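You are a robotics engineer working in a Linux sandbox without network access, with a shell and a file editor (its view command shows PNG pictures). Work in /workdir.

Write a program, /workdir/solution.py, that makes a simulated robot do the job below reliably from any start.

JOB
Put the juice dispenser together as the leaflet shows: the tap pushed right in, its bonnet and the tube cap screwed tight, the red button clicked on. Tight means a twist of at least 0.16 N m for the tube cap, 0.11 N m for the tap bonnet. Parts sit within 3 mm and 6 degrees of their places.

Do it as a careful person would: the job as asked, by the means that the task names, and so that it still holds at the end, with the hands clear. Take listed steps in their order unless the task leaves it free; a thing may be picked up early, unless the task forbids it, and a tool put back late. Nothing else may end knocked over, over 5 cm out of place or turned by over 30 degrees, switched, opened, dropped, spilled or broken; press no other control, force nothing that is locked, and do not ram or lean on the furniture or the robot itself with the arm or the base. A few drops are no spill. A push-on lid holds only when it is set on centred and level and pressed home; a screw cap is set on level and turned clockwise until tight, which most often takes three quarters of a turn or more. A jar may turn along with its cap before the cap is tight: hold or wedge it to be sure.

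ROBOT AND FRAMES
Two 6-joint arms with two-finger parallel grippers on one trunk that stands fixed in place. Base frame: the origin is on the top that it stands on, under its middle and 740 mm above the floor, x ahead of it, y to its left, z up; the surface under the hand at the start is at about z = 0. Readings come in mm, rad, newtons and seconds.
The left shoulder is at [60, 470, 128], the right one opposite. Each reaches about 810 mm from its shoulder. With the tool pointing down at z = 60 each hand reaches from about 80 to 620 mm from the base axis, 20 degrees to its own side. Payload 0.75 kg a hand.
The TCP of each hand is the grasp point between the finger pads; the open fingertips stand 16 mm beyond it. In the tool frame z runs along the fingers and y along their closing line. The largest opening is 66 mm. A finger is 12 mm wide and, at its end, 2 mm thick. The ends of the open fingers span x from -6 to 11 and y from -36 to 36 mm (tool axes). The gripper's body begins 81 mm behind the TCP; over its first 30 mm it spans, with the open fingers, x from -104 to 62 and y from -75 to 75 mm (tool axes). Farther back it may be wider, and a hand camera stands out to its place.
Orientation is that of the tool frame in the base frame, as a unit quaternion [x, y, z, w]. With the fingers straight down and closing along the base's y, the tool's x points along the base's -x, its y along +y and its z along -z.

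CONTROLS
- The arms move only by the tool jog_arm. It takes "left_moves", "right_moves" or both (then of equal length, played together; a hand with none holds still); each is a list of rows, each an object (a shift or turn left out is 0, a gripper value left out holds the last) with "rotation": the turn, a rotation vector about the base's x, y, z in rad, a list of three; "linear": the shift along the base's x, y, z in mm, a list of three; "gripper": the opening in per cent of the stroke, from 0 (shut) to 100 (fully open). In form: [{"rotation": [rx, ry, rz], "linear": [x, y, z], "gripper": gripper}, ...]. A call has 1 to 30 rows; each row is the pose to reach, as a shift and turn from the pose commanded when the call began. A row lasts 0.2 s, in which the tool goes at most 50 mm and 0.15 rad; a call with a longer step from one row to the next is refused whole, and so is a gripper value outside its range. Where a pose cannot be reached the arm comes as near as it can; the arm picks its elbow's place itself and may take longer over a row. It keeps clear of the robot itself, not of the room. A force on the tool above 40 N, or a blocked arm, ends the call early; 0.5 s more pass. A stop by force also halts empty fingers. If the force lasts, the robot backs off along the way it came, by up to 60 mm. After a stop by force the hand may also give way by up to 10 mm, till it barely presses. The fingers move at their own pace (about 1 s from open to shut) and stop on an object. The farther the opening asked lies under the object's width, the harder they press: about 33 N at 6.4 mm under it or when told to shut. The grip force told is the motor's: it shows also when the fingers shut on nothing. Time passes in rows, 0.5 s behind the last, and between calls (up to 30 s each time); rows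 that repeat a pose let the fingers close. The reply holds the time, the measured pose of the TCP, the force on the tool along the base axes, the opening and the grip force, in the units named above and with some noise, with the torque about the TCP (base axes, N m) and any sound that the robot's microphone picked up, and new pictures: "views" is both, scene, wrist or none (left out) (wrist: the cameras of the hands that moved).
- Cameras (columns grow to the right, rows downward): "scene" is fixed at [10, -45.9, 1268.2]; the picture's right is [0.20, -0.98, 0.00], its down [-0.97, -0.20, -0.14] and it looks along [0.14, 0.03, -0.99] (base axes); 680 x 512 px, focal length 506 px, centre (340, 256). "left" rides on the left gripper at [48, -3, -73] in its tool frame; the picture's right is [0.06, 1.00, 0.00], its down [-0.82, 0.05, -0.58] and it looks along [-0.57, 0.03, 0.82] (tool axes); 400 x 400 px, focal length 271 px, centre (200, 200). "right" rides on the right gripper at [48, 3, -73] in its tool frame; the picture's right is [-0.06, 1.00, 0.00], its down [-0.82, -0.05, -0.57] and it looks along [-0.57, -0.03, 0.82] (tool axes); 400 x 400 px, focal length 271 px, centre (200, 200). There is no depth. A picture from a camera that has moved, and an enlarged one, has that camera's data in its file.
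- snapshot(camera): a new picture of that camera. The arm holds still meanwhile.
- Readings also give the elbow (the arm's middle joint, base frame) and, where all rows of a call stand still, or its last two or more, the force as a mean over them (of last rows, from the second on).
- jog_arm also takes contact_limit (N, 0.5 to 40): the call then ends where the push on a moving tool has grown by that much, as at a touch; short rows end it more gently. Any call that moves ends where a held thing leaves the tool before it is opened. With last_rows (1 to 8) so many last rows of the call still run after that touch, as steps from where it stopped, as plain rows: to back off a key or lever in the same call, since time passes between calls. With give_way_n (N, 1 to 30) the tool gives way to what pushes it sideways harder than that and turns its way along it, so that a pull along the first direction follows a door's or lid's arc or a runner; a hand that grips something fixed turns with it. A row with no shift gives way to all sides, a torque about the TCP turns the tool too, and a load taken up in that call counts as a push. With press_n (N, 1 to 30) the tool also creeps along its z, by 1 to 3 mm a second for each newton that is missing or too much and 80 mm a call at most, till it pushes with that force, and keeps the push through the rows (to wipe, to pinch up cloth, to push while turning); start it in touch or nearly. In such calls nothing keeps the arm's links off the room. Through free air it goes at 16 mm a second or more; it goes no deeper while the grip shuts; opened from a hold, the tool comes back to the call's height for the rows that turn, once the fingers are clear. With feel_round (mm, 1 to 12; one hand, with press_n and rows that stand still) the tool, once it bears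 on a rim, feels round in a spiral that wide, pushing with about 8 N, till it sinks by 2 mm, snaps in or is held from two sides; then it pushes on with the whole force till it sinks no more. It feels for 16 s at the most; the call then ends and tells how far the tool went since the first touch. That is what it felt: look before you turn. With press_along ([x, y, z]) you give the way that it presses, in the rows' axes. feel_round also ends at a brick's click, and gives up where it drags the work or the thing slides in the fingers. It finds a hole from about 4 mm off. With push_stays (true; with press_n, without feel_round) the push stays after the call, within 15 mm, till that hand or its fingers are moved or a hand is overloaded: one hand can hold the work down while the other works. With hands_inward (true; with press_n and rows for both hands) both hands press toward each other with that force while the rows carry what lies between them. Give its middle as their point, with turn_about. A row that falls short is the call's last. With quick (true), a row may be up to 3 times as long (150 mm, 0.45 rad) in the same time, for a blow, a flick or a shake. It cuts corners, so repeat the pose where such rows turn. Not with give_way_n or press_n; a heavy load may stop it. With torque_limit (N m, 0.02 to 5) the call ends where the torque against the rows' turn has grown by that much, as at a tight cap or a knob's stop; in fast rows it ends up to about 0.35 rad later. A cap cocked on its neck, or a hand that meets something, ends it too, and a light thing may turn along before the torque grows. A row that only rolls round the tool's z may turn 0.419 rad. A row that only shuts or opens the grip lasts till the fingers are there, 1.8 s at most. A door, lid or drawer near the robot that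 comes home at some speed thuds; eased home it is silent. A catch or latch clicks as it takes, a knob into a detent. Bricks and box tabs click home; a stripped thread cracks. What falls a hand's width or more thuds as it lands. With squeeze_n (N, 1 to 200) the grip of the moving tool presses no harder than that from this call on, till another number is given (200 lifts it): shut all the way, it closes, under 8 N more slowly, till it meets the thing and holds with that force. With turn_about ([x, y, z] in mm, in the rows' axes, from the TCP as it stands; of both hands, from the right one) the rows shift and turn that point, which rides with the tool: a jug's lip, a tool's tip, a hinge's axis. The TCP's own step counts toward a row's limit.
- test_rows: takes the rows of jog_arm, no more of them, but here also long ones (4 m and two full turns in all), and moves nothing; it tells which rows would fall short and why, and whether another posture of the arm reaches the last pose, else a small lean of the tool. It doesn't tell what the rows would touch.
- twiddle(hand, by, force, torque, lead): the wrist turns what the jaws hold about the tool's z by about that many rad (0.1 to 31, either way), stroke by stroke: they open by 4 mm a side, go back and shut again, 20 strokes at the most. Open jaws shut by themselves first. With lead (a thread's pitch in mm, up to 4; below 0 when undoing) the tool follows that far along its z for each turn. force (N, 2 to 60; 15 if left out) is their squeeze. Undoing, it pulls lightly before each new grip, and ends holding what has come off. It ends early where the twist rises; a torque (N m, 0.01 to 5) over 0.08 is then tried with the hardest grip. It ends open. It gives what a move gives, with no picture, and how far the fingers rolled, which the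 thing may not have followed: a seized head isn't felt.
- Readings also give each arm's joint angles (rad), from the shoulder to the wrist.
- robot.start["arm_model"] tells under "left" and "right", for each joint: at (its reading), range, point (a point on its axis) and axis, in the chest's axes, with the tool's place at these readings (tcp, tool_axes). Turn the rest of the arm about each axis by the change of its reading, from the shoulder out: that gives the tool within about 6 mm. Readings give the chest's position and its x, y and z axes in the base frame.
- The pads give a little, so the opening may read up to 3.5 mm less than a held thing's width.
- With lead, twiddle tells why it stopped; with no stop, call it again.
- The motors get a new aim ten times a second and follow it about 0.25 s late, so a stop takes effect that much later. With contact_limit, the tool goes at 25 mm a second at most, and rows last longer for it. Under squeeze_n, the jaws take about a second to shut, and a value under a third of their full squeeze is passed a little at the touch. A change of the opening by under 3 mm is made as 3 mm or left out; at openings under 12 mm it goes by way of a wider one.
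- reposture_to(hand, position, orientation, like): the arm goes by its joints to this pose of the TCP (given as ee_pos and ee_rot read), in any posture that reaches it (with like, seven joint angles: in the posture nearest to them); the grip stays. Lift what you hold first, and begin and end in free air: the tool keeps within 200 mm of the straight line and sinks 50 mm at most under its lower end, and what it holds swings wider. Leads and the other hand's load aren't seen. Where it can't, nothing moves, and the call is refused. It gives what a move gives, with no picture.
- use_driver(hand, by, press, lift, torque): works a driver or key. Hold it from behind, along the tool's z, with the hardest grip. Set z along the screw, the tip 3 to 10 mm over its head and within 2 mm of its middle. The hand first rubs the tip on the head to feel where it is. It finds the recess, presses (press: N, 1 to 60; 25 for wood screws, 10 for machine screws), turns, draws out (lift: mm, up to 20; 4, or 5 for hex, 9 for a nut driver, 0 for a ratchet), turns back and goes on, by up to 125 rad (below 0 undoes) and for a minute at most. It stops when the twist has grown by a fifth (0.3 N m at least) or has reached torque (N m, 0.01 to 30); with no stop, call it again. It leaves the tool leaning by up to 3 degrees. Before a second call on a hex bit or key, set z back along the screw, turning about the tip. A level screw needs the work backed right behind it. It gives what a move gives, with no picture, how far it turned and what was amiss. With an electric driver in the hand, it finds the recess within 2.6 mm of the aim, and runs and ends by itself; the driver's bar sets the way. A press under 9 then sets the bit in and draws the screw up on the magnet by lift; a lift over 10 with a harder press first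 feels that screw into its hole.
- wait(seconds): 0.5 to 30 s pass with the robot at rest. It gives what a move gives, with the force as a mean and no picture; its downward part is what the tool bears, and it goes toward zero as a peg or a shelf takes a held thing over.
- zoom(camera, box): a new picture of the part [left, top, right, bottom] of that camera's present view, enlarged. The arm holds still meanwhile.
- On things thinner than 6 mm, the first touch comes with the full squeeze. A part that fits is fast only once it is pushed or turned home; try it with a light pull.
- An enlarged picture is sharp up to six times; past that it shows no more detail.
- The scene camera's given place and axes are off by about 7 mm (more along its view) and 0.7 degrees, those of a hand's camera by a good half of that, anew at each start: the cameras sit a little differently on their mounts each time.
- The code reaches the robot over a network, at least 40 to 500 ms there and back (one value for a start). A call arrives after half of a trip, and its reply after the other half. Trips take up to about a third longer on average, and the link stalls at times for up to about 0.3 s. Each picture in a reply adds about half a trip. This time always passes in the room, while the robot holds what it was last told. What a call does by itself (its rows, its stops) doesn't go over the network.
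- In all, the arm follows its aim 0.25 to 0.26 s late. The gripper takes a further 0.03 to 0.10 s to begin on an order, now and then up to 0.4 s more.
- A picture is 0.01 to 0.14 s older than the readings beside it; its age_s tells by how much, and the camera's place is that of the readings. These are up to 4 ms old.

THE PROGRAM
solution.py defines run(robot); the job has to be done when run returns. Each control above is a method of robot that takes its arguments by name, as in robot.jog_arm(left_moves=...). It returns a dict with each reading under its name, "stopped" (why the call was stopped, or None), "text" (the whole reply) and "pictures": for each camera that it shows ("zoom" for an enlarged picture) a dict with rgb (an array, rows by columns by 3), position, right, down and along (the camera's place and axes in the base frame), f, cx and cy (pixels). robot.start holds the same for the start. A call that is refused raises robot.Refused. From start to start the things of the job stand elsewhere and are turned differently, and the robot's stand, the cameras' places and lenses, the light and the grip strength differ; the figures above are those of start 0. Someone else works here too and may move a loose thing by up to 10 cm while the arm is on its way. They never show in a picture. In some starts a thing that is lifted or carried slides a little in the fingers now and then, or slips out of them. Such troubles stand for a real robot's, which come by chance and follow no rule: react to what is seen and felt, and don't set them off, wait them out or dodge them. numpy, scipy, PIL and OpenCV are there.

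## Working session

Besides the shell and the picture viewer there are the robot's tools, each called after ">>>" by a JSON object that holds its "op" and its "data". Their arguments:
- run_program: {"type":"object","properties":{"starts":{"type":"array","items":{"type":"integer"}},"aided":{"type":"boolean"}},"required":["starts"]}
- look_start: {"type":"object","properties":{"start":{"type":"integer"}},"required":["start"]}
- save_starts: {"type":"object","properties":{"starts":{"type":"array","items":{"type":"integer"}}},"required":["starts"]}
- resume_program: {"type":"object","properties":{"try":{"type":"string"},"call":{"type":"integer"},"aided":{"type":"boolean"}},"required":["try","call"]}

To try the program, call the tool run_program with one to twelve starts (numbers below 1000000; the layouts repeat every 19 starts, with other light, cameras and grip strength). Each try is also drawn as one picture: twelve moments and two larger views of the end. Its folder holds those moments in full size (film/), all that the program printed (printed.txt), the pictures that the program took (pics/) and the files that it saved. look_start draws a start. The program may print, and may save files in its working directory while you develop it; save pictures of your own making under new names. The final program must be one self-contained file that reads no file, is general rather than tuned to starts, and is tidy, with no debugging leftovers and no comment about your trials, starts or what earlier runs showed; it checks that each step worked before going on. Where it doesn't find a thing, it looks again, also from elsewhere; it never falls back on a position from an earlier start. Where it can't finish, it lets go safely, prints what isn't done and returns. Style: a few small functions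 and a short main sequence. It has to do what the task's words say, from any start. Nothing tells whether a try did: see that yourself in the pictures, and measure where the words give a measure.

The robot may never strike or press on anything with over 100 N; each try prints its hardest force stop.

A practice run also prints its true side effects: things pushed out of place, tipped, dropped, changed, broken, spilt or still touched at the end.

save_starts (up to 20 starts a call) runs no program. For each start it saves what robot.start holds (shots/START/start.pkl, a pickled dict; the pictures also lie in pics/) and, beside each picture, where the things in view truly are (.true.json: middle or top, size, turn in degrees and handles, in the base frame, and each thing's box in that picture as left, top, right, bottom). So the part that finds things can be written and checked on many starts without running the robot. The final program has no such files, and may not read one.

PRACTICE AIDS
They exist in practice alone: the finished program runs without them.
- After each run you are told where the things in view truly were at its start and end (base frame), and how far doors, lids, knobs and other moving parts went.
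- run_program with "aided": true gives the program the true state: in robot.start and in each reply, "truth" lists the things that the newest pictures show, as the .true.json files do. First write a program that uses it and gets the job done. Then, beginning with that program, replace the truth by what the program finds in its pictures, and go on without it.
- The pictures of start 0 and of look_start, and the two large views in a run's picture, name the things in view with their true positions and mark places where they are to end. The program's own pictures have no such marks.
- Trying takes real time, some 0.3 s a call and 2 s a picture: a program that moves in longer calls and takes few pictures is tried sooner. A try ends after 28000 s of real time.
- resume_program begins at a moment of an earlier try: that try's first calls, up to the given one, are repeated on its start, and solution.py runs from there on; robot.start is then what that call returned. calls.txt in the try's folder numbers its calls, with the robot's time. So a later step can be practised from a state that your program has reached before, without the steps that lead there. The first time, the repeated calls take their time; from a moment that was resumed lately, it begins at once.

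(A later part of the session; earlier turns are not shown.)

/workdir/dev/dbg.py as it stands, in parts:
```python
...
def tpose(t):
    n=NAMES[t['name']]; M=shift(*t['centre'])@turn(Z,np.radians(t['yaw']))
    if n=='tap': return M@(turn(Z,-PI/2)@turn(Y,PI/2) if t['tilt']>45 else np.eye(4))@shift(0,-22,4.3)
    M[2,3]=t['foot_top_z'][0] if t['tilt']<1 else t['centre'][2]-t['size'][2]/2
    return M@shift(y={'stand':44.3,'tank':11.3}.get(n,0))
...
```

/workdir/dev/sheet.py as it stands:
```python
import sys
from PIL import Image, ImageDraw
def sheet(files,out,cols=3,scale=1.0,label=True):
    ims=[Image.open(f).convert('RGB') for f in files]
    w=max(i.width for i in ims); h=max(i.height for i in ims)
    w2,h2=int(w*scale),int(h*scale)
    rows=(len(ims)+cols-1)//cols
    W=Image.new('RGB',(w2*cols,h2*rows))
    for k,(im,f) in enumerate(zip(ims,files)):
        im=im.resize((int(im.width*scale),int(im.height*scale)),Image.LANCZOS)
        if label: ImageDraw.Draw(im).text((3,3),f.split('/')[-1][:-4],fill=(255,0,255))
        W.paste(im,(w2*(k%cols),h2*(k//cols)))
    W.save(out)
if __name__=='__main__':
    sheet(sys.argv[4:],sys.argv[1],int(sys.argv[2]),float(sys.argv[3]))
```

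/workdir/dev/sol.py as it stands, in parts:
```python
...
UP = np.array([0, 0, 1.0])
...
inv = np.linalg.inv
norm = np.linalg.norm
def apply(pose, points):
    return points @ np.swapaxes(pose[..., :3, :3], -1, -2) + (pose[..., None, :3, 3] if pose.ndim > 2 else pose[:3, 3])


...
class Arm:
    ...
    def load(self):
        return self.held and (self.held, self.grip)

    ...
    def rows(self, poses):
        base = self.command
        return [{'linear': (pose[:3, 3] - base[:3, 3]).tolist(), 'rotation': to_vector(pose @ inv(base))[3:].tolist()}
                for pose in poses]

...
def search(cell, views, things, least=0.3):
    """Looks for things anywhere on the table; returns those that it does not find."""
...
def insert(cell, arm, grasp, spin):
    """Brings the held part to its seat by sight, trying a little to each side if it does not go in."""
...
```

```bash
cd /workdir/dev; cat fits.py; python3 fits.py 100_start220 "[37,38,39,41]" 2 600; cat ../src/c_vision.py | sed -n 1,215p
```

```text
import sys,glob,cv2,numpy as np
run,idx=sys.argv[1],eval(sys.argv[2]); cols=int(sys.argv[3]) if len(sys.argv)>3 else 3; size=int(sys.argv[4]) if len(sys.argv)>4 else 500
run=sorted(glob.glob('/workdir/runs/*'+run+'*'))[-1]
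ims=[]
for i in idx:
    f=glob.glob(run+'/fit/%03d_*'%i)
    if not f: continue
    im=cv2.imread(f[0]); h,w=im.shape[:2]; im=im[:,(w-h)//2:(w+h)//2] if w>h and len(sys.argv)<6 else im
    im=cv2.resize(im,(size*im.shape[1]//im.shape[0],size),interpolation=cv2.INTER_AREA); cv2.putText(im,f[0].split('/')[-1][:-4],(3,size-6),0,.5,(0,255,255),1,cv2.LINE_AA); ims.append(im)
w=max(i.shape[1] for i in ims); ims=[np.pad(i,((0,0),(0,w-i.shape[1]),(0,0))) for i in ims]; cols=min(cols,len(ims))
while len(ims)%cols: ims.append(ims[0]*0)
cv2.imwrite('/workdir/pics/a.png',np.vstack([np.hstack(ims[i:i+cols]) for i in range(0,len(ims),cols)]))


# ---------------------------------------------------------------- pictures

# Where a picture was taken from: the arm's side, its joints, and the camera's pose in the tool frame.
Stance = namedtuple('Stance', 'side q mount')


class View:
    """A picture from a hand's camera."""

    def __init__(self, picture, arm):
        self.rgb, self.f = picture['rgb'], picture['f']
        self.centre = np.array([picture['cx'], picture['cy']]) - 0.5
        self.size = np.array(self.rgb.shape[1::-1])
        self.image = cv2.GaussianBlur(16 * np.sqrt(self.rgb.astype(np.float32) + 8), (0, 0), 0.7)
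        u, _, v = np.linalg.svd(np.c_[picture['right'], picture['down'], picture['along']])
        camera = shift(*picture['position'])
        camera[:3, :3] = u @ v
        self.stance = Stance(arm.side, arm.q, inv(arm.reading) @ camera)
        self.mask = np.zeros(self.rgb.shape[:2], np.uint8)
        self.blockers, self.maps, self.table = [], None, None

    def pixels(self, points):
        return self.centre + self.f * points[..., :2] / np.maximum(points[..., 2:], 1)

    def rays(self, pixels):
        return np.concatenate([(pixels - self.centre) / self.f, np.ones_like(pixels[..., :1])], -1)

    def cover(self, points):
        """Masks the convex body with these corners, given in the camera's frame."""
        corners = np.clip(self.pixels(points), -1e4, 1e4).astype(np.int32)
        cv2.fillConvexPoly(self.mask, cv2.convexHull(corners), 1)

    def shows(self, points):
        """Which points, in the camera's frame, are in the picture and behind nothing known."""
        uv = self.pixels(points)
        ok = (points[:, Z] > 10) & (uv > 2).all(1) & (uv < self.size - 3).all(1)
        ok[ok] = self.mask[uv[ok, 1].astype(int), uv[ok, 0].astype(int)] == 0
        for model, pose in self.blockers:
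            into = inv(pose)
            ok[ok] = ~hidden(model, into[:3, 3], apply(into, points[ok]), 0.3)
        return ok

    def project(self, model, pose, spacing=4):
        """A model's edge points that show: in its own frame, in the camera's and in the picture, with their normals."""
        own, ways, dark = outline(model, inv(pose)[:3, 3], spacing * max(norm(pose[:3, 3]), 60) / self.f)
        points = apply(pose, own)
        uv, ok = self.pixels(points), self.shows(points)
        along = self.pixels(points + 0.1 * ways @ pose[:3, :3].T) - uv
        normals = along[:, ::-1] * (-1, 1) / (norm(along, axis=1, keepdims=True) + 1e-12)
        return own[ok], points[ok], uv[ok], normals[ok], dark[ok]

    def sample(self, uv):
        uv = uv.astype(np.float32)
        return cv2.remap(self.image, uv[..., 0], uv[..., 1], cv2.INTER_LINEAR, borderMode=cv2.BORDER_REPLICATE)

    def nearest_edges(self, uv, normals, dark, reach):
        """For each point the offset to the likeliest edge along its normal, and a weight."""
        steps = np.arange(-reach - 1, reach + 1.01, 0.5)
        across = uv[:, None] + steps[:, None] * normals[:, None]
        along = normals[:, None, ::-1] * (1, -1)
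        profile = np.mean([self.sample(across + k * along) for k in (-1.5, 0, 1.5)], axis=0)
        rise = profile[:, 2:] - profile[:, :-2]
        slope = norm(rise, axis=2) * ~(dark[:, None] & (rise.sum(2) < 0))
        before, here, after = slope[:, :-2], slope[:, 1:-1], slope[:, 2:]
        merit = ((here >= before) & (here > after)) * here / (here + 12) * np.exp(-1.4 * (steps[2:-2] / reach) ** 2)
        best = np.arange(len(uv)), merit.argmax(1)
        a, b, c = before[best], here[best], after[best]
        offset = steps[2:-2][best[1]] + 0.5 * np.clip(0.5 * (a - c) / np.minimum(a - 2 * b + c, -1e-6), -0.5, 0.5)
        return offset, (merit[best] > 0) * b * b / (b * b + 36)


def edge_maps(image, blur):
    """How clearly each pixel lies on an edge whose normal has one of eight directions."""
    gx, gy = cv2.Sobel(image, cv2.CV_32F, 1, 0) / 8, cv2.Sobel(image, cv2.CV_32F, 0, 1) / 8
    xx, xy, yy = (gx * gx).sum(2), (gx * gy).sum(2), (gy * gy).sum(2)
    maps = []
    for a in circle(16)[:8]:
        energy = np.float32(np.cos(a) ** 2 * xx + np.sin(2 * a) * xy + np.sin(a) ** 2 * yy)
        clear = (energy / (xx + yy + 1e-3)) ** 4 * energy / (energy + 50)
        maps.append(cv2.GaussianBlur(cv2.dilate(clear, np.ones((3, 3))), (0, 0), blur))
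    return maps


def direction_bins(normals):
    return np.round(np.arctan2(normals[:, 1], normals[:, 0]) * 8 / PI).astype(int) % 8


def peaks(scores, count, spacing):
    scores = scores.copy()
    for _ in range(count):
        v, u = np.unravel_index(scores.argmax(), scores.shape)
        yield u, v, scores[v, u]
        scores[max(0, v - spacing):v + spacing + 1, max(0, u - spacing):u + spacing + 1] = -np.inf


def likely_shifts(view, model, pose, radius):
    """The picture shifts within the radius at which the model's outline matches best."""
    _, _, uv, normals, _ = view.project(model, pose, 6)
    if view.maps is None:
        view.maps = [np.where(view.mask, 0.15, m) for m in edge_maps(view.image, 1.5)]
    maps = [np.pad(m, radius, constant_values=0.15) for m in view.maps]
    scores = np.zeros((2 * radius + 1, 2 * radius + 1))
    for (u, v), k in zip(np.round(uv).astype(int), direction_bins(normals)):
        scores += maps[k][v:v + 2 * radius + 1, u:u + 2 * radius + 1]
    return [np.array([u, v]) - radius for u, v, _ in peaks(scores, 3, 4)]


SIZE_ERROR = 0.2


class Fit:
    """A model's pose in the camera's frame, refined on the picture's edges from an uncertain guess."""

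    def __init__(self, view, model, guess, covariance, start, reach, jump=None):
        self.pose, self.score, self.count, self.surprise, self.settled = start, 0.0, 0, 0.0, False
        prior = inv(covariance)
        for radius in [r for r in (12, 9, 7, 5, 4, 3) if r <= reach] + [2.5, 2, 1.5]:
            own, points, uv, normals, dark = view.project(model, self.pose)
            if len(uv) < 10:
                return
            slope = np.c_[normals, -(normals * points[:, :2]).sum(1) / points[:, Z]] * view.f / points[:, Z:]
            slope = slope @ self.pose[:3, :3]
            jacobian = np.c_[slope, np.cross(own, slope)]
            if jump is None:
                offset, weight = view.nearest_edges(uv, normals, dark, radius)
            else:
                offset, weight, jump = normals @ jump, np.full(len(uv), 0.03), None
            misfit = offset * (weight[0] != 0.03)
            depth = np.r_[own.mean(0) - inv(self.pose)[:3, 3], 0, 0, 0] * SIZE_ERROR / norm(own.std(0))
            for _ in range(4):
                weighted = jacobian.T * (weight / (1 + (misfit / (0.4 * radius)) ** 2) ** 2)
                damped = np.linalg.solve(np.eye(6) + weighted @ jacobian @ np.outer(depth, depth), weighted)
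                information, pull = damped @ jacobian, damped @ offset
                step = np.linalg.solve(information + prior, pull - prior @ to_vector(inv(guess) @ self.pose))
                misfit = offset - jacobian @ step
            self.pose = self.pose @ to_pose(step)
        self.information, self.pull = information, pull - information @ step
        self.count, self.score = len(uv), float(np.mean(weight * np.exp(-misfit ** 2)))
        error = to_vector(inv(guess) @ self.pose)
        self.surprise = float(np.sqrt(error @ prior @ error))

    def merit(self):
        return self.score * np.exp(-0.008 * self.surprise ** 2)


def best_fit(view, model, guess, covariance, lever, lookalikes):
    """Fits the model, searching as widely as the covariance of the guess calls for; its turn shows at the lever's end."""
    scatter, scale = guess[:3, :3] @ covariance[:3, :3] @ guess[:3, :3].T, view.f / max(guess[Z, 3], 50)
    radius = int(3 * np.sqrt(scatter[X, X] + scatter[Y, Y]) * scale)
    fits = [Fit(view, model, guess, covariance, guess, radius)]
    if radius > 5:
        fits += [Fit(view, model, guess, covariance, guess, radius / 3 + 3, jump)
                 for jump in likely_shifts(view, model, guess, min(radius, 90))]
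    start, swing = max(fits, key=Fit.merit).pose, 3 * np.sqrt(covariance[5, 5])
    for yaw in np.linspace(0, swing, min(int(swing * lever * scale / 12), 8) + 1)[1:]:
        fits += [Fit(view, model, guess, covariance, start @ turn(Z, sign * yaw), 7) for sign in (-1, 1)]
    start = max(fits, key=Fit.merit).pose
    fits += [Fit(view, model, guess, covariance, start @ move, 5) for move in lookalikes
             if (to_vector(move) ** 2 < 100 * np.diag(covariance)).all()]
    return max(fits, key=Fit.merit)


# ---------------------------------------------------------------- searching a picture

TABLE = np.array([(-60, -600), (700, 600)])


def table_grid(corners, step):
    """Points of the table top between two corners, in rows of rising y."""
    x, y = np.meshgrid(*(np.arange(low, high, step) for low, high in np.transpose(corners)))
    return np.stack([x, y, 0 * x], -1)


def table_in(view, camera):
    """The points of the table top that the view shows from steeply enough."""
    view.blockers, spots = [], table_grid(TABLE, 20).reshape(-1, 3)
    return spots[view.shows(apply(inv(camera), spots)) & (norm(spots - camera[:3, 3], axis=1) < 1.8 * camera[Z, 3])]


def colour_maps(image, table):
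    """How clearly each pixel has each colour, judged against the colour of the table."""
    r, g, b = np.moveaxis(2 * np.log(image / table), -1, 0)
    grey = np.minimum(2 * (b - r) - 0.14, 0.7 - (b - r))
    cues = {'blue': b - r - 0.6, 'red': r - g - 0.35, 'dark': np.minimum(-g - 0.45, 0.6 - np.abs(b - r)),
            'grey': np.minimum(grey, g + 0.55), 'pale': np.minimum(grey, g + 0.2), 'wood': np.minimum(2 * (r - b) - 0.18, g + 0.4)}
    return {name: np.clip(0.5 + 4 * cue, 0, 1) for name, cue in cues.items()}


def tint(view, name, pose):
    """How well the colours fit a thing at this pose in the camera's frame."""
    return np.mean([colour_maps(view.sample(view.pixels(apply(pose, at))[None]), view.table)[colour].mean()
                    for colour, at in LOOKS[name][1].items()])


class Overhead:
    """A view redrawn from straight above, in layers for the heights at which a thing's edges lie."""
    CELL, STOREY, BORDER = 2.0, 8.0, 130

    def __init__(self, view, camera):
        self.view, self.camera, self.layers = view, camera, {}
        spots = table_in(view, camera)
        view.table = np.median(view.sample(view.pixels(apply(inv(camera), spots))[None])[0], axis=0)
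        self.middle = spots.mean(0)
        self.ground = table_grid([spots.min(0)[:2] - 20, spots.max(0)[:2] + 20], self.CELL)

    def layer(self, storey):
        if storey not in self.layers:
            uv = self.view.pixels(apply(inv(self.camera), self.ground + (0, 0, storey * self.STOREY))).astype(np.float32)
            image, seen = self.view.sample(uv), cv2.remap(1 - self.view.mask, uv, None, cv2.INTER_NEAREST)
            maps = {**dict(enumerate(edge_maps(image, 1.0))), **colour_maps(image, self.view.table)}
            self.layers[storey] = {key: np.pad(np.uint8(255 * plane * seen), self.BORDER) for key, plane in maps.items()}
        return self.layers[storey]
```

View /workdir/pics/a.png

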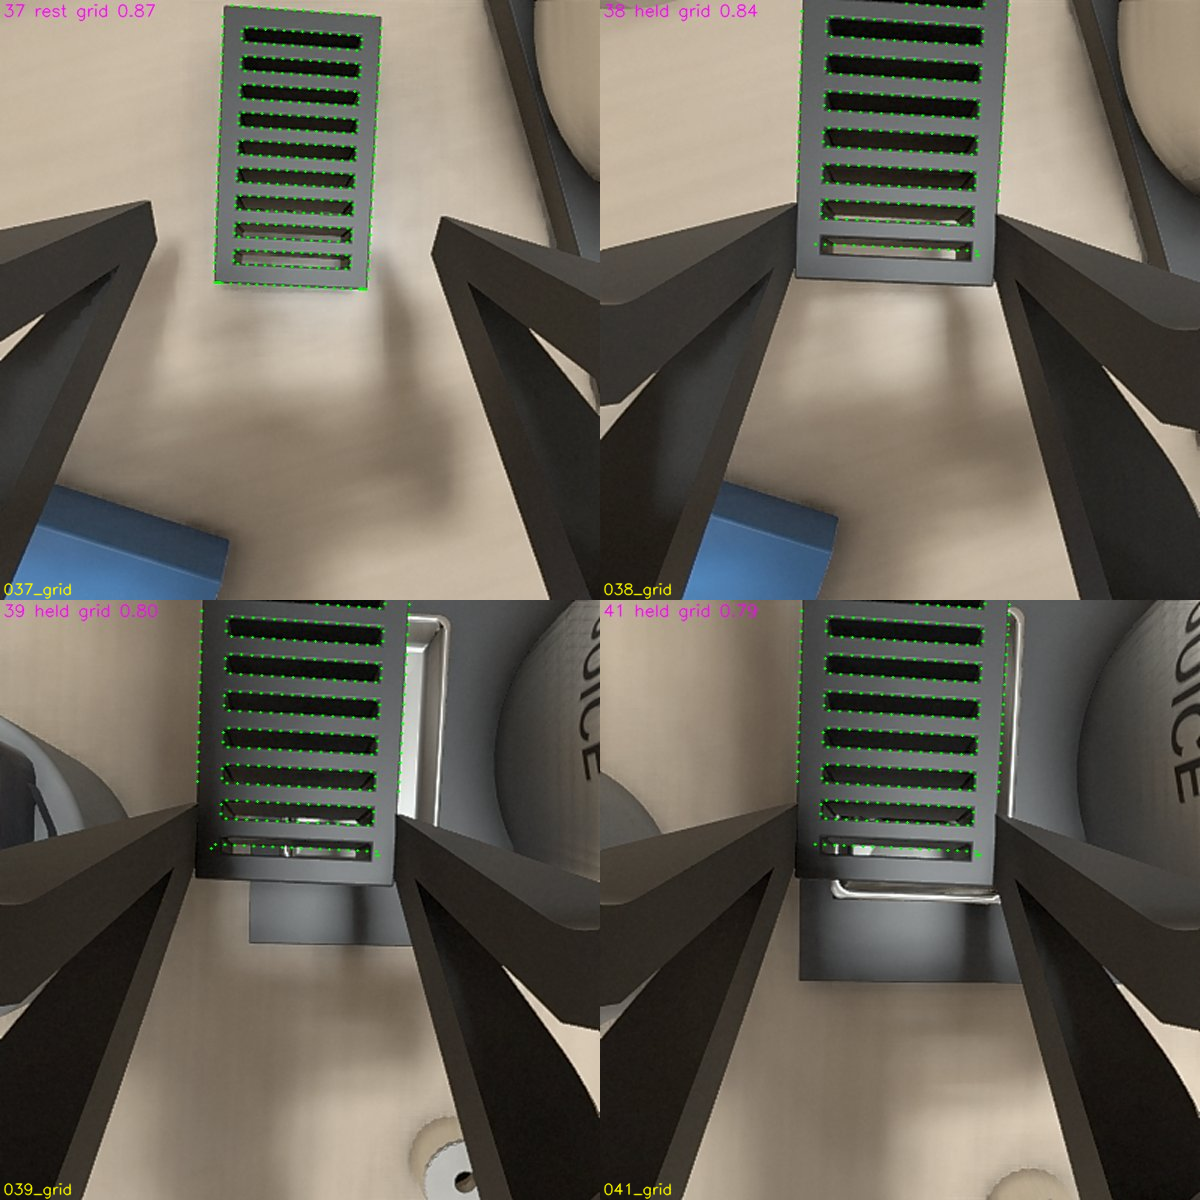

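```bash
cd /workdir/dev; ./lg 100_start224 "=== STEP 1" "=== STEP 2" | grep -A1 -E "> pick|held" | grep -v "^--$" | cut -c1-170 | awk '/> pick/{n=0} n<6{print} {n++}'; echo; ./lg 100_start227 "=== STEP 0" "> recover" | cut -c1-170 | tail -32
```

```text
--> pick left grid #337 t814
 fit 69 rest ok l grid score 0.83 n 380 sur 0.5 moved [-0.2 -0. 0.3 -0. -0.1 -1.7] vs truth [0.3 5.1 0.2 -0. -0.1 0.5]
 fit 71 held ok l grid score 0.82 n 344 sur 4.8 moved [9.5 -0.1 1.2 -0. -1.6 0.4] vs truth [9.7 5.4 1.3 -0.3 -2. 0.5]
 [0.15, 0.74, 0.82, 0.56, 0.39, 0.33]
 fit 72 held ok l grid score 0.71 n 344 sur 0.7 moved [-0.5 0.2 -0.3 0.2 0. -0. ] vs truth [13.4 -2.8 0.6 -1. -0.8 -0. ]
 [0.4, 0.71, 0.66, 0.57, 0.46, 0.25]
--> pick left grid #525 t1141
 fit 99 rest ok l grid score 0.76 n 380 sur 0.4 moved [-1.3 -0.4 0.2 -0.1 0. 0. ] vs truth [-0.6 5.6 -0.9 0.5 -0.4 0.6]
 fit 101 held ok l grid score 0.78 n 348 sur 4.2 moved [8.3 -0.5 0.9 0. -1.5 0.4] vs truth [8. 5.5 -0.6 0.3 -2.6 0.1]
 [0.46, 0.7, 0.78, 0.46, 0.39, 0.32]
 fit 102 held ok l grid score 0.76 n 347 sur 0.7 moved [0. 0.5 0. 0.1 -0.1 0. ] vs truth [13.4 -3.3 -0.5 -1.1 -1. 0.1]
 [0.63, 0.76, 0.63, 0.5, 0.45, 0.23]
--> pick left grid #698 t1450
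 fit 129 rest ok l grid score 0.75 n 380 sur 0.5 moved [-1.2 -0.3 0.3 -0.1 0.1 -0. ] vs truth [-0.7 6.1 -1. 0.3 -0.4 0.4]
 fit 131 held ok l grid score 0.71 n 402 sur 0.7 moved [-0.3 0.2 0.4 -0.2 -0.3 0.4] vs truth [-0.2 5.8 -0.5 -0.2 -1.4 0.5]
 [0.55, 0.71, 0.73, 0.45, 0.38, 0.29]
 fit 132 held ok l grid score 0.71 n 402 sur 0.7 moved [-0.6 -0.2 0. 0.2 0.1 -0.3] vs truth [5. -3. -1. -1.1 -0.9 -0.1]
 [0.43, 0.71, 0.72, 0.52, 0.4, 0.34]

 fit 20 rest ok l stand score 0.74 n 654 sur 1.7 moved [4.3 -1.5 -0.4 0.5 0.1 -1.4] vs truth [0.7 3.6 0.2 0.5 0.1 0. ]
> drag left stand #136 t314
 fit 21 rest ok l stand score 0.70 n 291 sur 0.6 moved [-0. -0.1 -0.1 0.2 -0.1 -0. ] vs truth [0.7 3.5 0.1 0.7 0. -0. ]
 fit 22 rest ok l stand score 0.80 n 653 sur 2.0 moved [0.1 -3.4 -0. 0.7 0.2 4.6] vs truth [0.5 2.8 0. 0.6 0.2 0. ]
> fit pan #164 t357
-> fetch pan #164 t357
--> pick left pan #164 t357
 fit 23 rest ok l pan score 0.69 n 322 sur 0.7 moved [2.2 -1. 0.1 0.1 0.2 0.2] vs truth [-2.2 0.2 0.3 0.2 0. -0.1]
 fit 24 rest ok l pan score 0.67 n 339 sur 0.8 moved [0.6 0. 0.2 0.2 -0.2 0.1] vs truth [-1.6 0.3 0.5 0.4 -0.1 0. ]
 fit 25 held ok l pan score 0.54 n 302 sur 3.4 moved [-1.2 -3.7 -5.6 0.8 0.4 0.4] vs truth [-1.4 -2.5 -7.4 0.7 0.1 -0.1]
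 [0.27, 0.5, 0.54, 0.54, 0.46, 0.41]
-> insert left #173 t372
 fit 26 held ok l pan score 0.56 n 301 sur 2.5 moved [1. -1.6 -7. 1.7 0.7 0.2] vs truth [0.8 -9.2 -18.2 0.6 0.2 0. ]
 [0.21, 0.45, 0.43, 0.56, 0.49, 0.46]
 fit 27 rest ok l stand score 0.64 n 104 sur 1.4 moved [-0.2 1.5 -0.2 0.2 0. 0. ] vs truth [0.6 3.9 -0.1 0.4 0.1 0. ]
 fit 28 held ok l pan score 0.61 n 302 sur 1.2 moved [-0. 0.5 0.3 0.5 0.3 -0.1] vs truth [1.1 -9.1 -17.6 -0.1 -0.5 0. ]
 [0.46, 0.61, 0.57, 0.44, 0.44, 0.51]
 fit 29 rest ok l stand score 0.47 n 111 sur 0.4 moved [0.2 0. -0.3 0.1 0. -0. ] vs truth [0.7 3.4 -0.2 0.4 0.1 0. ]
--> enter left #181 t389
--< enter True
-> release left #190 t401
-> is_seated left pan #193 t406
 fit 30 rest ok l stand score 0.73 n 371 sur 2.0 moved [-0.1 -0.4 0.2 0.5 0.2 0. ] vs truth [0.6 3.1 0.1 0.9 0.3 0.1]
 fit 31 rest ok l pan score 0.65 n 371 sur 3.1 moved [-1.3 6.1 0.3 0.1 0.1 -0.2] vs truth [0.1 -3.2 -4. -0.7 0. 0.1]
 fit 32 rest ok l stand score 0.81 n 288 sur 1.6 moved [-0.3 0.2 0.4 0.2 0.4 0.1] vs truth [0.3 3.9 0.3 0.7 0.5 0.2]
 fit 33 rest ok l pan score 0.59 n 441 sur 2.1 moved [-1. -0.4 1.5 0.7 -0.3 -0.2] vs truth [-0.7 -4.4 -2.7 -0.1 -0.3 -0.2]
 fit 34 rest ok l stand score 0.66 n 325 sur 1.1 moved [0.8 0. 0.4 -0. 0.1 -0. ] vs truth [1.1 3.6 0.3 0.5 0.4 0.1]
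 fit 35 rest ok l pan score 0.69 n 411 sur 2.8 moved [-1.1 0.6 2.2 0.4 -0.6 0. ] vs truth [-0.8 -3.7 -1.1 0.2 -0.9 -0.1]
 misfit [6.2 5. 0.7 0.7]
 TRUTH pan [115.0, 48.0, 20.0] yaw 95.0 tilt 0 [12.0, 28.0] in seat [3.7 -5.8 6. -0. -0. -180. ]
-< is_seated False
XXXX fit raised: the pan does not sit in its place ['fit']
```

```bash
cd /workdir/dev; ./lg 100_start224 "> pick (left|right) pan" "> recover" all | grep -v "follow err" | cut -c1-170 | head -70
```

```text
--> pick left pan #190 t425
 . #191 t429 jog_ l 15 g66 [296. 410. 83.4] F [1. -0. 3.] M [0.06, 0.15, -0.1] gap 65.5 lead 439 
 . #192 snapshot left
 fit 27 rest ok l pan score 0.72 n 314 sur 0.4 moved [0.2 -1. -0.1 0.1 -0. 0.1] vs truth [5.4 1.5 -0.1 -0.1 -0. -179.9]
 . #193 t432 jog_ l 4 [296.6 410.9 52.8] F [2. -1. 2.] M [0.07, 0.11, -0.04] gap 65.5 lead 32 
 . settle 0 [-0.8 -0.3 -5.6 0.1 -0.2 0.1]
 . #194 snapshot left
 fit 28 rest ok l pan score 0.74 n 324 sur 0.9 moved [-0.2 -0.2 0.1 0.2 0.3 0.1] vs truth [5.6 1.6 -0.1 0.3 -0.2 -179.8]
 . #195 t435 jog_ l 4 [296.9 411.7 26.5] F [2. 0. 2.] M [0.04, 0.16, -0.04] gap 65.5 lead 28 
 . #196 t436 jog_ l 1 [296.7 410.8 22.3] F [1. 0. 2.] M [0.06, 0.15, -0.04] gap 65.5 lead 7 
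 . #197 t437 jog_ l 1 [294.9 411.2 21.7] F [2. -0. 1.] M [0.05, 0.16, -0.05] gap 65.5 lead 5 
 . settle 2 [0.9 -0.8 0.3 -0.2 -0.6 0.1]
 . #198 t439 jog_ l 1 g0 [294.8 410.9 21.5] F [3. 1. 3.] M [0.11, 0.17, -0.09] gap 54.9 lead 4 
 . #199 t441 jog_ l 5 [292.1 411.8 60.6] F [0. -0. -6.] M [-0.06, -0.2, 0.04] gap 54.9 lead 34 
 . #200 snapshot left
 fit 29 held ok l pan score 0.68 n 277 sur 3.1 moved [0.3 1.6 -0.2 -0.1 -0.9 0.7] vs truth [5.1 1.3 0.1 -0.2 -0.6 -179.7]
 [0.29, 0.68, 0.6, 0.67, 0.53, 0.46]
-> insert left #200 t441
 . #201 t450 jog_ l 30 [128.9 26.6 171.3] F [-0. 10. -4.] M [0.12, 0.03, 0.02] gap 54.9 lead 449 
 . #202 t453 jog_ l 7 [127.2 25.8 61. ] F [1. -14. -1.] M [0.12, 0.07, 0.05] gap 54.9 lead 119 
 . #203 t454 jog_ l 2 [126.5 27.1 62.7] F [0. -10. -3.] M [-0.13, -0.06, -0.03] gap 54.9 lead 20 
 . #204 t456 jog_ l 2 [126.9 24.3 66.8] F [-0. 0. -3.] M [-0.06, 0.01, -0.02] gap 54.9 lead 18 
 . #205 snapshot left
 fit 30 held ok l pan score 0.70 n 278 sur 1.6 moved [-0.5 0.4 0.5 -0.7 0.2 -0.1] vs truth [-4.6 1. -0.1 -0.4 -1.2 179.9]
 [0.38, 0.7, 0.72, 0.56, 0.54, 0.48]
 fit 31 rest ok l stand score 0.63 n 104 sur 1.3 moved [1.4 0.1 0.1 -0.1 -0.1 0.1] vs truth [5.3 -2.8 1. -0.1 -0. 0.3]
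 . #206 t459 jog_ l 4 [127.9 25. 46.3] F [-0. -1. 2.] M [0.16, 0.11, 0.02] gap 54.9 lead 41 
 . #207 t461 jog_ l 2 [126.4 25.7 45.9] F [-0. 4. -0.] M [-0.04, -0.07, 0.02] gap 54.9 lead 8 
 . #208 snapshot left
 fit 32 held ok l pan score 0.68 n 282 sur 1.6 moved [0.1 -0.5 -0.1 -0.8 -0.1 0. ] vs truth [-4.2 1.9 0. 0.6 0.9 -179.6]
 [0.37, 0.68, 0.62, 0.53, 0.56, 0.55]
 fit 33 rest ok l stand score 0.61 n 98 sur 0.6 moved [0.3 -0.1 -0. -0. -0.1 0.1] vs truth [5.2 -2.9 1. -0.1 -0.1 0.3]
--> enter left #208 t461
 . #209 t464 jog_ l 2 [126.8 25.4 46. ] F [-0. -5. -3.] M [0.13, 0.06, 0.08] gap 54.9 lead 10 
 . #210 t466 jog_ l 2 [125.8 25.6 41.6] F [-1. 9. 2.] M [0.03, -0.03, 0.02] gap 54.9 lead 25 
 . #211 t467 jog_ l 1 [126.1 23.8 38.4] F [0. 5. 1.] M [0.12, -0.03, 0.0] gap 54.9 lead 11 
 . #212 t468 jog_ l 1 [126.1 23.5 37.9] F [-0. 3. 1.] M [0.15, -0.03, 0.0] gap 54.9 lead 8 
 . #213 t469 jog_ l 1 [126.1 23.2 37.4] F [-0. -4. 1.] M [0.11, -0.06, 0.02] gap 54.9 lead 7 
 . #214 t470 jog_ l 1 [126. 24.6 35.1] F [0. -4. 0.] M [0.11, -0.06, 0.0] gap 54.9 lead 9 
 . settle 4 [0.4 -0.2 1.9 -0.3 0.2 -0. ]
 . #215 t472 jog_ l 1 [125.8 24.7 33. ] F [-0. -4. 1.] M [0.1, -0.04, 0.03] gap 54.9 lead 11 
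 . #216 t473 jog_ l 1 [126.5 24.6 31.9] F [-0. -1. 0.] M [0.1, -0.01, 0.0] gap 54.9 lead 9 
 . #217 t474 jog_ l 1 [126.7 24.5 30.8] F [1. -2. 4.] M [0.07, 0.08, 0.01] gap 54.9 lead 7 
 . #218 t475 jog_ l 1 [126.7 24.5 30.8] F [0. -2. 6.] M [0.12, 0.13, 0.01] gap 54.9 lead 4 
 . #219 t477 jog_ l 1 [126.7 24.5 30.8] F [-1. 3. 6.] M [0.1, 0.14, -0.01] gap 54.9 lead 3 
 . #220 t478 jog_ l 1 [126.8 24.6 30.5] F [1. -2. 8.] M [0.1, 0.16, -0.02] gap 54.9 lead 2 
 . settle 2 [-0.5 0. -1.1 0.2 0.2 0.1]
--< enter True
-> release left #220 t478
 . #221 t479 jog_ l 3 [127.4 23.7 34.8] F [-1. 9. -0.] M [-0.17, 0.04, 0.02] gap 54.9 lead 3 
 . #222 t481 jog_ l 1 g66 [127.5 23.6 34.8] F [0. 2. -0.] M [0.13, 0.02, 0.04] gap 65.8 lead 11 
 . #223 t483 jog_ l 5 [129.3 23.6 65.4] F [-0. 1. -4.] M [-0.17, 0.0, 0.0] gap 65.8 lead 20 
-> withdraw right #223 t483
-> is_seated left pan #223 t483
 . #224 t489 jog_ l 8 g66 [141.3 57.3 195.5] F [2. -11. 3.] M [0.15, -0.03, 0.06] gap 65.8 lead 113 
 . #225 zoom left
 fit 34 rest ok l stand score 0.70 n 419 sur 0.5 moved [-0.4 -0.2 0.1 0. 0. -0. ] vs truth [4.6 -3. 1.1 -0. 0. 0.2]
 fit 35 rest ok l pan score 0.61 n 410 sur 2.5 moved [0.1 -1.5 -0.3 -3.6 1.7 0.1] vs truth [-4.4 2.9 4.4 2.7 5.4 -179.6]
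 . #226 t497 jog_ l 28 g66 [152.4 141.8 131. ] F [-0. 0. 4.] M [0.1, 0.02, -0.09] gap 65.8 lead 122 
 . #227 zoom left
 fit 36 rest ok l stand score 0.66 n 327 sur 1.6 moved [0.9 -0.2 -0.3 -0.2 0.3 0. ] vs truth [5.4 -2.9 0.7 -0.2 0.3 0.3]
 fit 37 rest ok l pan score 0.42 n 432 sur 4.1 moved [-0.2 1.4 -1.2 -0.1 -0.9 -1. ] vs truth [-4.4 1.3 3.2 -1.1 -5.4 179.2]
 . #228 t505 jog_ l 30 g66 [96.9 141.3 120.7] F [-1. -4. 0.] M [0.14, -0.03, 0.03] gap 65.8 lead 64 
 . #229 t508 jog_ l 9 g66 [79.1 131.6 130.6] F [-0. -4. 2.] M [0.05, 0.0, 0.07] gap 65.8 lead 24 
 . #230 zoom left
 fit 38 rest ok l stand score 0.69 n 287 sur 1.3 moved [-0. 0.5 -0.2 -0.2 -0.1 0.2] vs truth [5.2 -2.5 0.8 -0.3 -0. 0.4]
 fit 39 rest FAIL l pan score 0.40 n 358 sur 2.1 moved [1.3 -1.5 -0.4 -0. -0.6 -0.1] vs truth [-5.7 3.1 3.2 -0.4 -5.4 179.4]
 misfit [1.3 5.3 3.4 3.4]
 TRUTH pan [131.0, 67.0, 17.0] yaw 89.0 tilt 4 [6.0, 28.0] in seat [2.4 -0.2 3. 0. 0. 180. ]
-< is_seated False
```

```bash
cd /workdir/dev; cat > /tmp/relerr.py <<'EOF'
import sys,glob,pickle,re; sys.path.insert(0,'/workdir/dev')
from dbg import *
name=sys.argv[1]; rows=[]
for d in sorted(glob.glob('/workdir/runs/0[6-9]*')+glob.glob('/workdir/runs/1*')):
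    fs=sorted(glob.glob(d+'/fit/p*_%s.pkl'%name))
    last=None
    for f in fs:
        k=int(re.search(r'p(\d+)_',f.split('/')[-1]).group(1))
        g=glob.glob(d+'/fit/p%03d_%s.pkl'%(k+1,sys.argv[2]))
        if not g: continue
        a=pickle.load(open(f,'rb'))
        if not a['held'] or not a['truth']: continue
        b=pickle.load(open(g[0],'rb'))
        Wa,Wb=a['camera']@a['pose'],b['camera']@b['pose']
        Tb=tpose(b['truth']); h=a['truth']['size'][2]
        mid={'pan':8,'grid':10.5,'block':10.5}[name]
        est=apply(Tb@inv(Wb)@Wa,mid*UP); e=est-np.array(a['truth']['centre'])
        cam=a['camera']; ty=cam[:3,0]*(1,1,0); ty/=norm(ty); tx=np.cross(ty,-UP)
        rows.append((d[-12:],k,e@tx,e@ty,e[2],(cam[:3,3]-Wa[:3,3])@tx,a['truth']['tilt']))
seen={}
for r in rows:
    seen.setdefault(r[0],[]).append(r)
E=[]
for k,v in seen.items():
    r=v[min(1,len(v)-1)]; print(r[0],r[1],'%5.1f %5.1f %5.1f  camx %4.0f tilt %d'%r[2:]); E.append(r[2:5])
print(np.median(E,0),np.std(E,0))
EOF
python3 /tmp/relerr.py pan stand
```

```text
/067_start16 17  -1.0   3.7 -11.5  camx  -40 tilt 2
s/067_start3 21   1.2   0.2  -2.3  camx  -51 tilt 2
s/067_start4 17   3.0   1.4  -5.2  camx  -41 tilt 0
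s/067_start9 17   2.3   1.6 -26.4  camx  -40 tilt 1
/068_start16 21   1.0  -0.1  -0.0  camx  -40 tilt 1
s/068_start3 17  -0.4   0.2  -1.5  camx  -40 tilt 1
s/068_start4 17   1.0   0.3   0.2  camx  -43 tilt 1
s/068_start9 17   0.9   0.2  -1.4  camx  -37 tilt 1
/070_start57 17   0.7  -0.4   0.2  camx  123 tilt 1
/070_start58 17   0.8   0.6   1.0  camx  -41 tilt 1
/070_start60 17  -0.4  -0.4   0.2  camx  -37 tilt 1
/070_start73 17   2.6  -0.6  -0.5  camx  -39 tilt 1
/075_start76 17  -1.6  -0.7   0.0  camx  116 tilt 1
/075_start81 17   0.5   0.4  -0.0  camx  -38 tilt 1
/075_start87 17   1.6   0.3  -1.8  camx  -39 tilt 1
/075_start88 43   2.3   0.9  -0.1  camx  -41 tilt 1
/077_start78 23   0.0  -0.1   0.3  camx  -42 tilt 1
/077_start80 17   1.6  -0.2   0.5  camx  -40 tilt 1
/077_start81 17   0.5   0.6  -0.5  camx  -40 tilt 2
/077_start88 54   2.1  -0.5  -3.0  camx  -38 tilt 2
/078_start78 23  -0.4   0.2  -1.4  camx  116 tilt 1
/078_start79 23   0.8  -0.6  -0.8  camx  -39 tilt 3
/078_start82 28   2.1   0.4  -1.3  camx  -38 tilt 2
079_start102 33   1.1   0.3   0.1  camx  -41 tilt 1
079_start103 17   0.2   0.3   0.5  camx  -41 tilt 2
079_start105 28   2.1   0.5  -1.8  camx  -41 tilt 1
079_start108 31   1.4   0.7   0.1  camx  -38 tilt 1
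080_start102 31   1.7   0.4   0.4  camx  -40 tilt 1
080_start103 42   2.5   1.0  -1.8  camx  -41 tilt 3
080_start105 28   3.0   0.1  -0.6  camx  -37 tilt 0
080_start108 31   1.8   0.2   0.1  camx  -37 tilt 1
085_start109 40   2.1   0.7  -2.0  camx  -40 tilt 3
085_start110 28   2.0   1.1  -1.2  camx  -41 tilt 2
085_start111 26   2.6  -0.0  -3.0  camx  -42 tilt 2
085_start112 77   1.9  -0.4   0.6  camx  -40 tilt 1
086_start113 48   2.1   0.7  -0.7  camx  -39 tilt 1
086_start114 31   1.7  -0.1   0.2  camx  -42 tilt 2
086_start115 29   0.1   0.4   0.2  camx  -44 tilt 3
086_start117 17   1.6  -0.0   0.5  camx  -40 tilt 1
100_start220 28   0.6  -4.0  -8.6  camx  -39 tilt 2
100_start221 41  -0.3   0.6  -0.7  camx  -39 tilt 2
100_start222 31   1.6  -0.1  -0.8  camx  -40 tilt 1
100_start223 31   1.1  -0.3  -0.4  camx  -41 tilt 4
100_start224 32   1.5   1.1  -1.2  camx  -43 tilt 2
100_start225 26  -1.2  -0.4  -2.6  camx  -35 tilt 2
100_start226 65   1.1   0.6  -0.9  camx  -40 tilt 2
100_start227 28   1.6   6.0 -16.5  camx  -42 tilt 3
100_start228 31   1.2   0.3  -0.1  camx  -40 tilt 2
100_start229 32   1.0  -0.1  -1.3  camx  -38 tilt 2
100_start231 24   1.5   0.4   0.2  camx  -41 tilt 1
100_start232 59   0.9   0.5  -1.2  camx  -41 tilt 2
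[ 1.2  0.3 -0.7] [1.  1.2 4.6]
```

```bash
cd /workdir/dev; R=/workdir/runs; python3 sheet.py /workdir/pics/a.png 3 1 $R/100_start224/fit/032_pan.jpg $R/100_start224/fit/033_stand.jpg $R/100_start227/fit/024_pan.jpg $R/100_start227/fit/025_pan.jpg $R/100_start227/fit/028_pan.jpg $R/100_start220/fit/028_pan.jpg
```

```text
(no output)
```

View /workdir/pics/a.png

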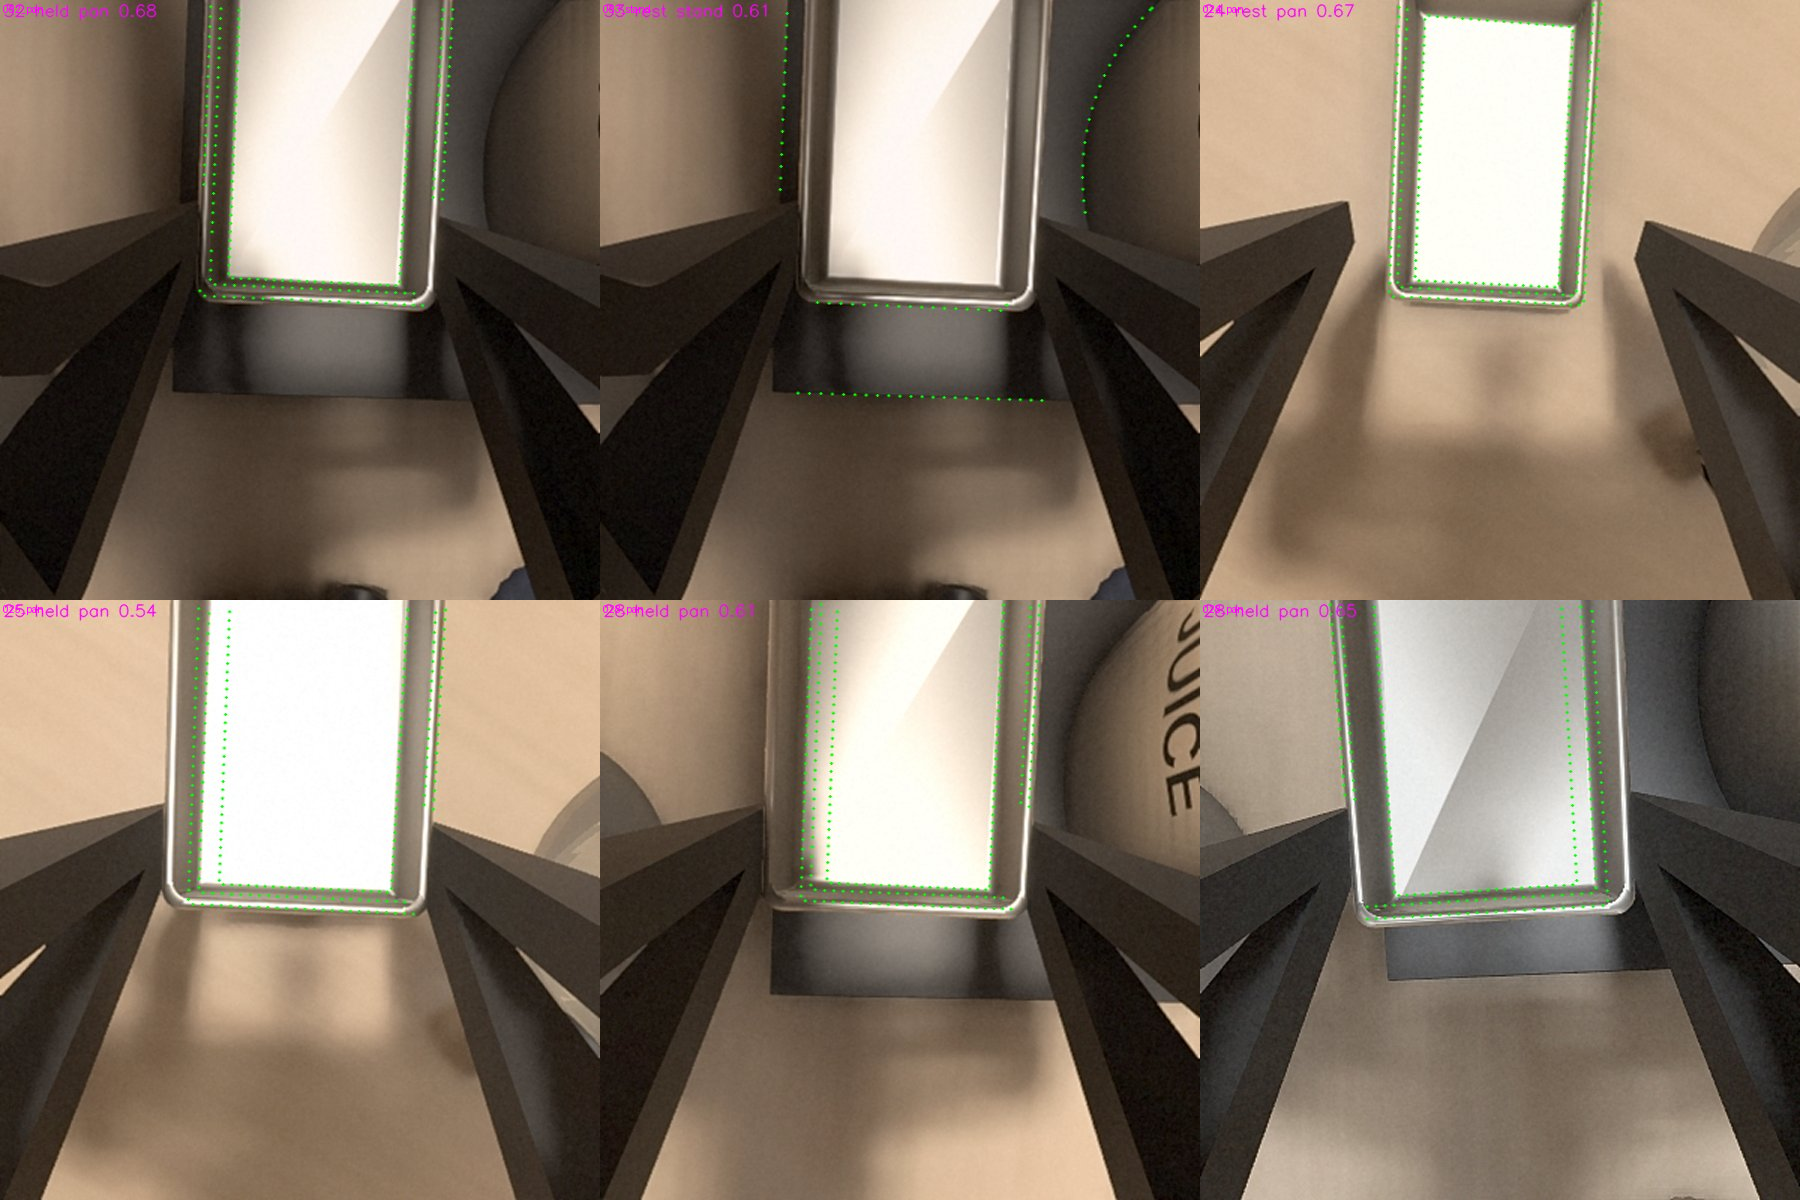

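```bash
cd /workdir/dev; python3 /tmp/relerr.py grid stand | tail -22; python3 /tmp/relerr.py block stand | tail -1; sed -n '/^class Survey/,$p' ../src/a_geometry.py; grep -n "def rectangle" -A6 ../src/*.py; grep -n "^class Line" -A22 ../src/*.py; grep -n "^def outline" -A16 ../src/*.py
```

```text
080_start108 54   1.2   0.4  -1.7  camx  -38 tilt 1
085_start109 53   0.4  -0.3  -1.4  camx  112 tilt 0
085_start110 43   0.1  -0.4  -0.8  camx  -37 tilt 1
085_start111 63  -0.4  -0.0  -1.1  camx  116 tilt 0
085_start112 90   1.3  -0.3  -0.2  camx  -40 tilt 0
086_start113 61   0.5   0.3  -2.6  camx  -38 tilt 1
086_start114 44   2.0   0.0  -1.3  camx  -50 tilt 1
086_start115 53  -0.1   0.7  -1.5  camx  -39 tilt 2
086_start117 30   0.4   0.2  -0.7  camx  -36 tilt 1
100_start220 41   8.3   0.4  -0.6  camx  -47 tilt 0
100_start221 54  -0.6   0.6  -2.4  camx  -34 tilt 0
100_start222 54  -0.0  -0.2  -1.3  camx  -36 tilt 1
100_start223 44  -0.5   0.5   0.1  camx  -40 tilt 1
100_start224 74   8.6   0.2  -1.1  camx  -46 tilt 1
100_start225 39   0.7  -0.3  -0.6  camx  -38 tilt 1
100_start226 89   1.5   0.4  -0.5  camx  -35 tilt 2
100_start227 65   0.6   0.9  -0.8  camx  -38 tilt 1
100_start228 68   0.2   0.2  -2.0  camx  120 tilt 1
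100_start229 51  -0.8   0.6  -1.4  camx  -35 tilt 0
100_start231 37   0.5   0.3  -1.0  camx  -40 tilt 1
100_start232 83  -1.5   0.8  -1.0  camx  112 tilt 1
[ 0.2  0.2 -1. ] [1.9 0.5 0.6]
[-0.4  0.2 -1.2] [0.6 0.6 0.4]
../src/a_geometry.py:225:def rectangle(width, depth, z, x=0.0, y=0.0, dark=False):
../src/a_geometry.py-226-    return Line([(x + u * width / 2, y + v * depth / 2, z) for u, v in ((-1, -1), (1, -1), (1, 1), (-1, 1), (-1, -1))], dark)
../src/a_geometry.py-227-
../src/a_geometry.py-228-
../src/a_geometry.py-229-def ring(radius, z, dark=False):
../src/a_geometry.py-230-    return Line([(radius * np.cos(a), radius * np.sin(a), z) for a in np.linspace(0, 2 * PI, 13 + int(2 * radius))], dark)
../src/a_geometry.py-231-
../src/a_geometry.py:209:class Line:
../src/a_geometry.py-210-    """Visible edges through the given corners, without a body; dark says that their left side is the darker."""
../src/a_geometry.py-211-
../src/a_geometry.py-212-    def __init__(self, corners, dark=False):
../src/a_geometry.py-213-        self.corners, self.dark = np.array(corners, float), dark
../src/a_geometry.py-214-        self.place, self.drawn, self.solid, self.opaque = np.eye(4), 'all', False, False
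../src/a_geometry.py-215-
../src/a_geometry.py-216-    def edges(self, eye, step):
../src/a_geometry.py-217-        points, ways = [], []
../src/a_geometry.py-218-        for a, b in zip(self.corners, self.corners[1:]):
../src/a_geometry.py-219-            count = max(1, round(norm(b - a) / step))
../src/a_geometry.py-220-            points.append(a + (np.arange(count)[:, None] + 0.5) / count * (b - a))
../src/a_geometry.py-221-            ways.append(np.tile((b - a) / norm(b - a), (count, 1)))
../src/a_geometry.py-222-        return np.vstack(points), np.vstack(ways)
../src/a_geometry.py-223-
../src/a_geometry.py-224-
../src/a_geometry.py-225-def rectangle(width, depth, z, x=0.0, y=0.0, dark=False):
../src/a_geometry.py-226-    return Line([(x + u * width / 2, y + v * depth / 2, z) for u, v in ((-1, -1), (1, -1), (1, 1), (-1, 1), (-1, -1))], dark)
../src/a_geometry.py-227-
../src/a_geometry.py-228-
../src/a_geometry.py-229-def ring(radius, z, dark=False):
../src/a_geometry.py-230-    return Line([(radius * np.cos(a), radius * np.sin(a), z) for a in np.linspace(0, 2 * PI, 13 + int(2 * radius))], dark)
../src/a_geometry.py-231-
../src/a_geometry.py:244:def outline(model, eye, step):
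../src/a_geometry.py-245-    """Points on the edges that the eye sees, the directions of these edges, and which have a dark side."""
../src/a_geometry.py-246-    points, ways, dark = [], [], []
../src/a_geometry.py-247-    for shape in model:
../src/a_geometry.py-248-        if shape.drawn:
../src/a_geometry.py-249-            p, w = shape.edges(apply(inv(shape.place), eye), step)
../src/a_geometry.py-250-            points.append(apply(shape.place, p))
../src/a_geometry.py-251-            ways.append(w @ shape.place[:3, :3].T)
../src/a_geometry.py-252-            dark += [getattr(shape, 'dark', False)] * len(p)
../src/a_geometry.py-253-    points, ways = np.vstack(points), np.vstack(ways)
../src/a_geometry.py-254-    seen = ~hidden(model, eye, points)
../src/a_geometry.py-255-    return points[seen], ways[seen], np.array(dark)[seen]
../src/a_geometry.py-256-
../src/a_geometry.py-257-
../src/a_geometry.py-258-def distance(model, pose, points):
../src/a_geometry.py-259-    return np.min([s.distance(apply(inv(pose @ s.place), points)) for s in model if s.solid], axis=0)
```

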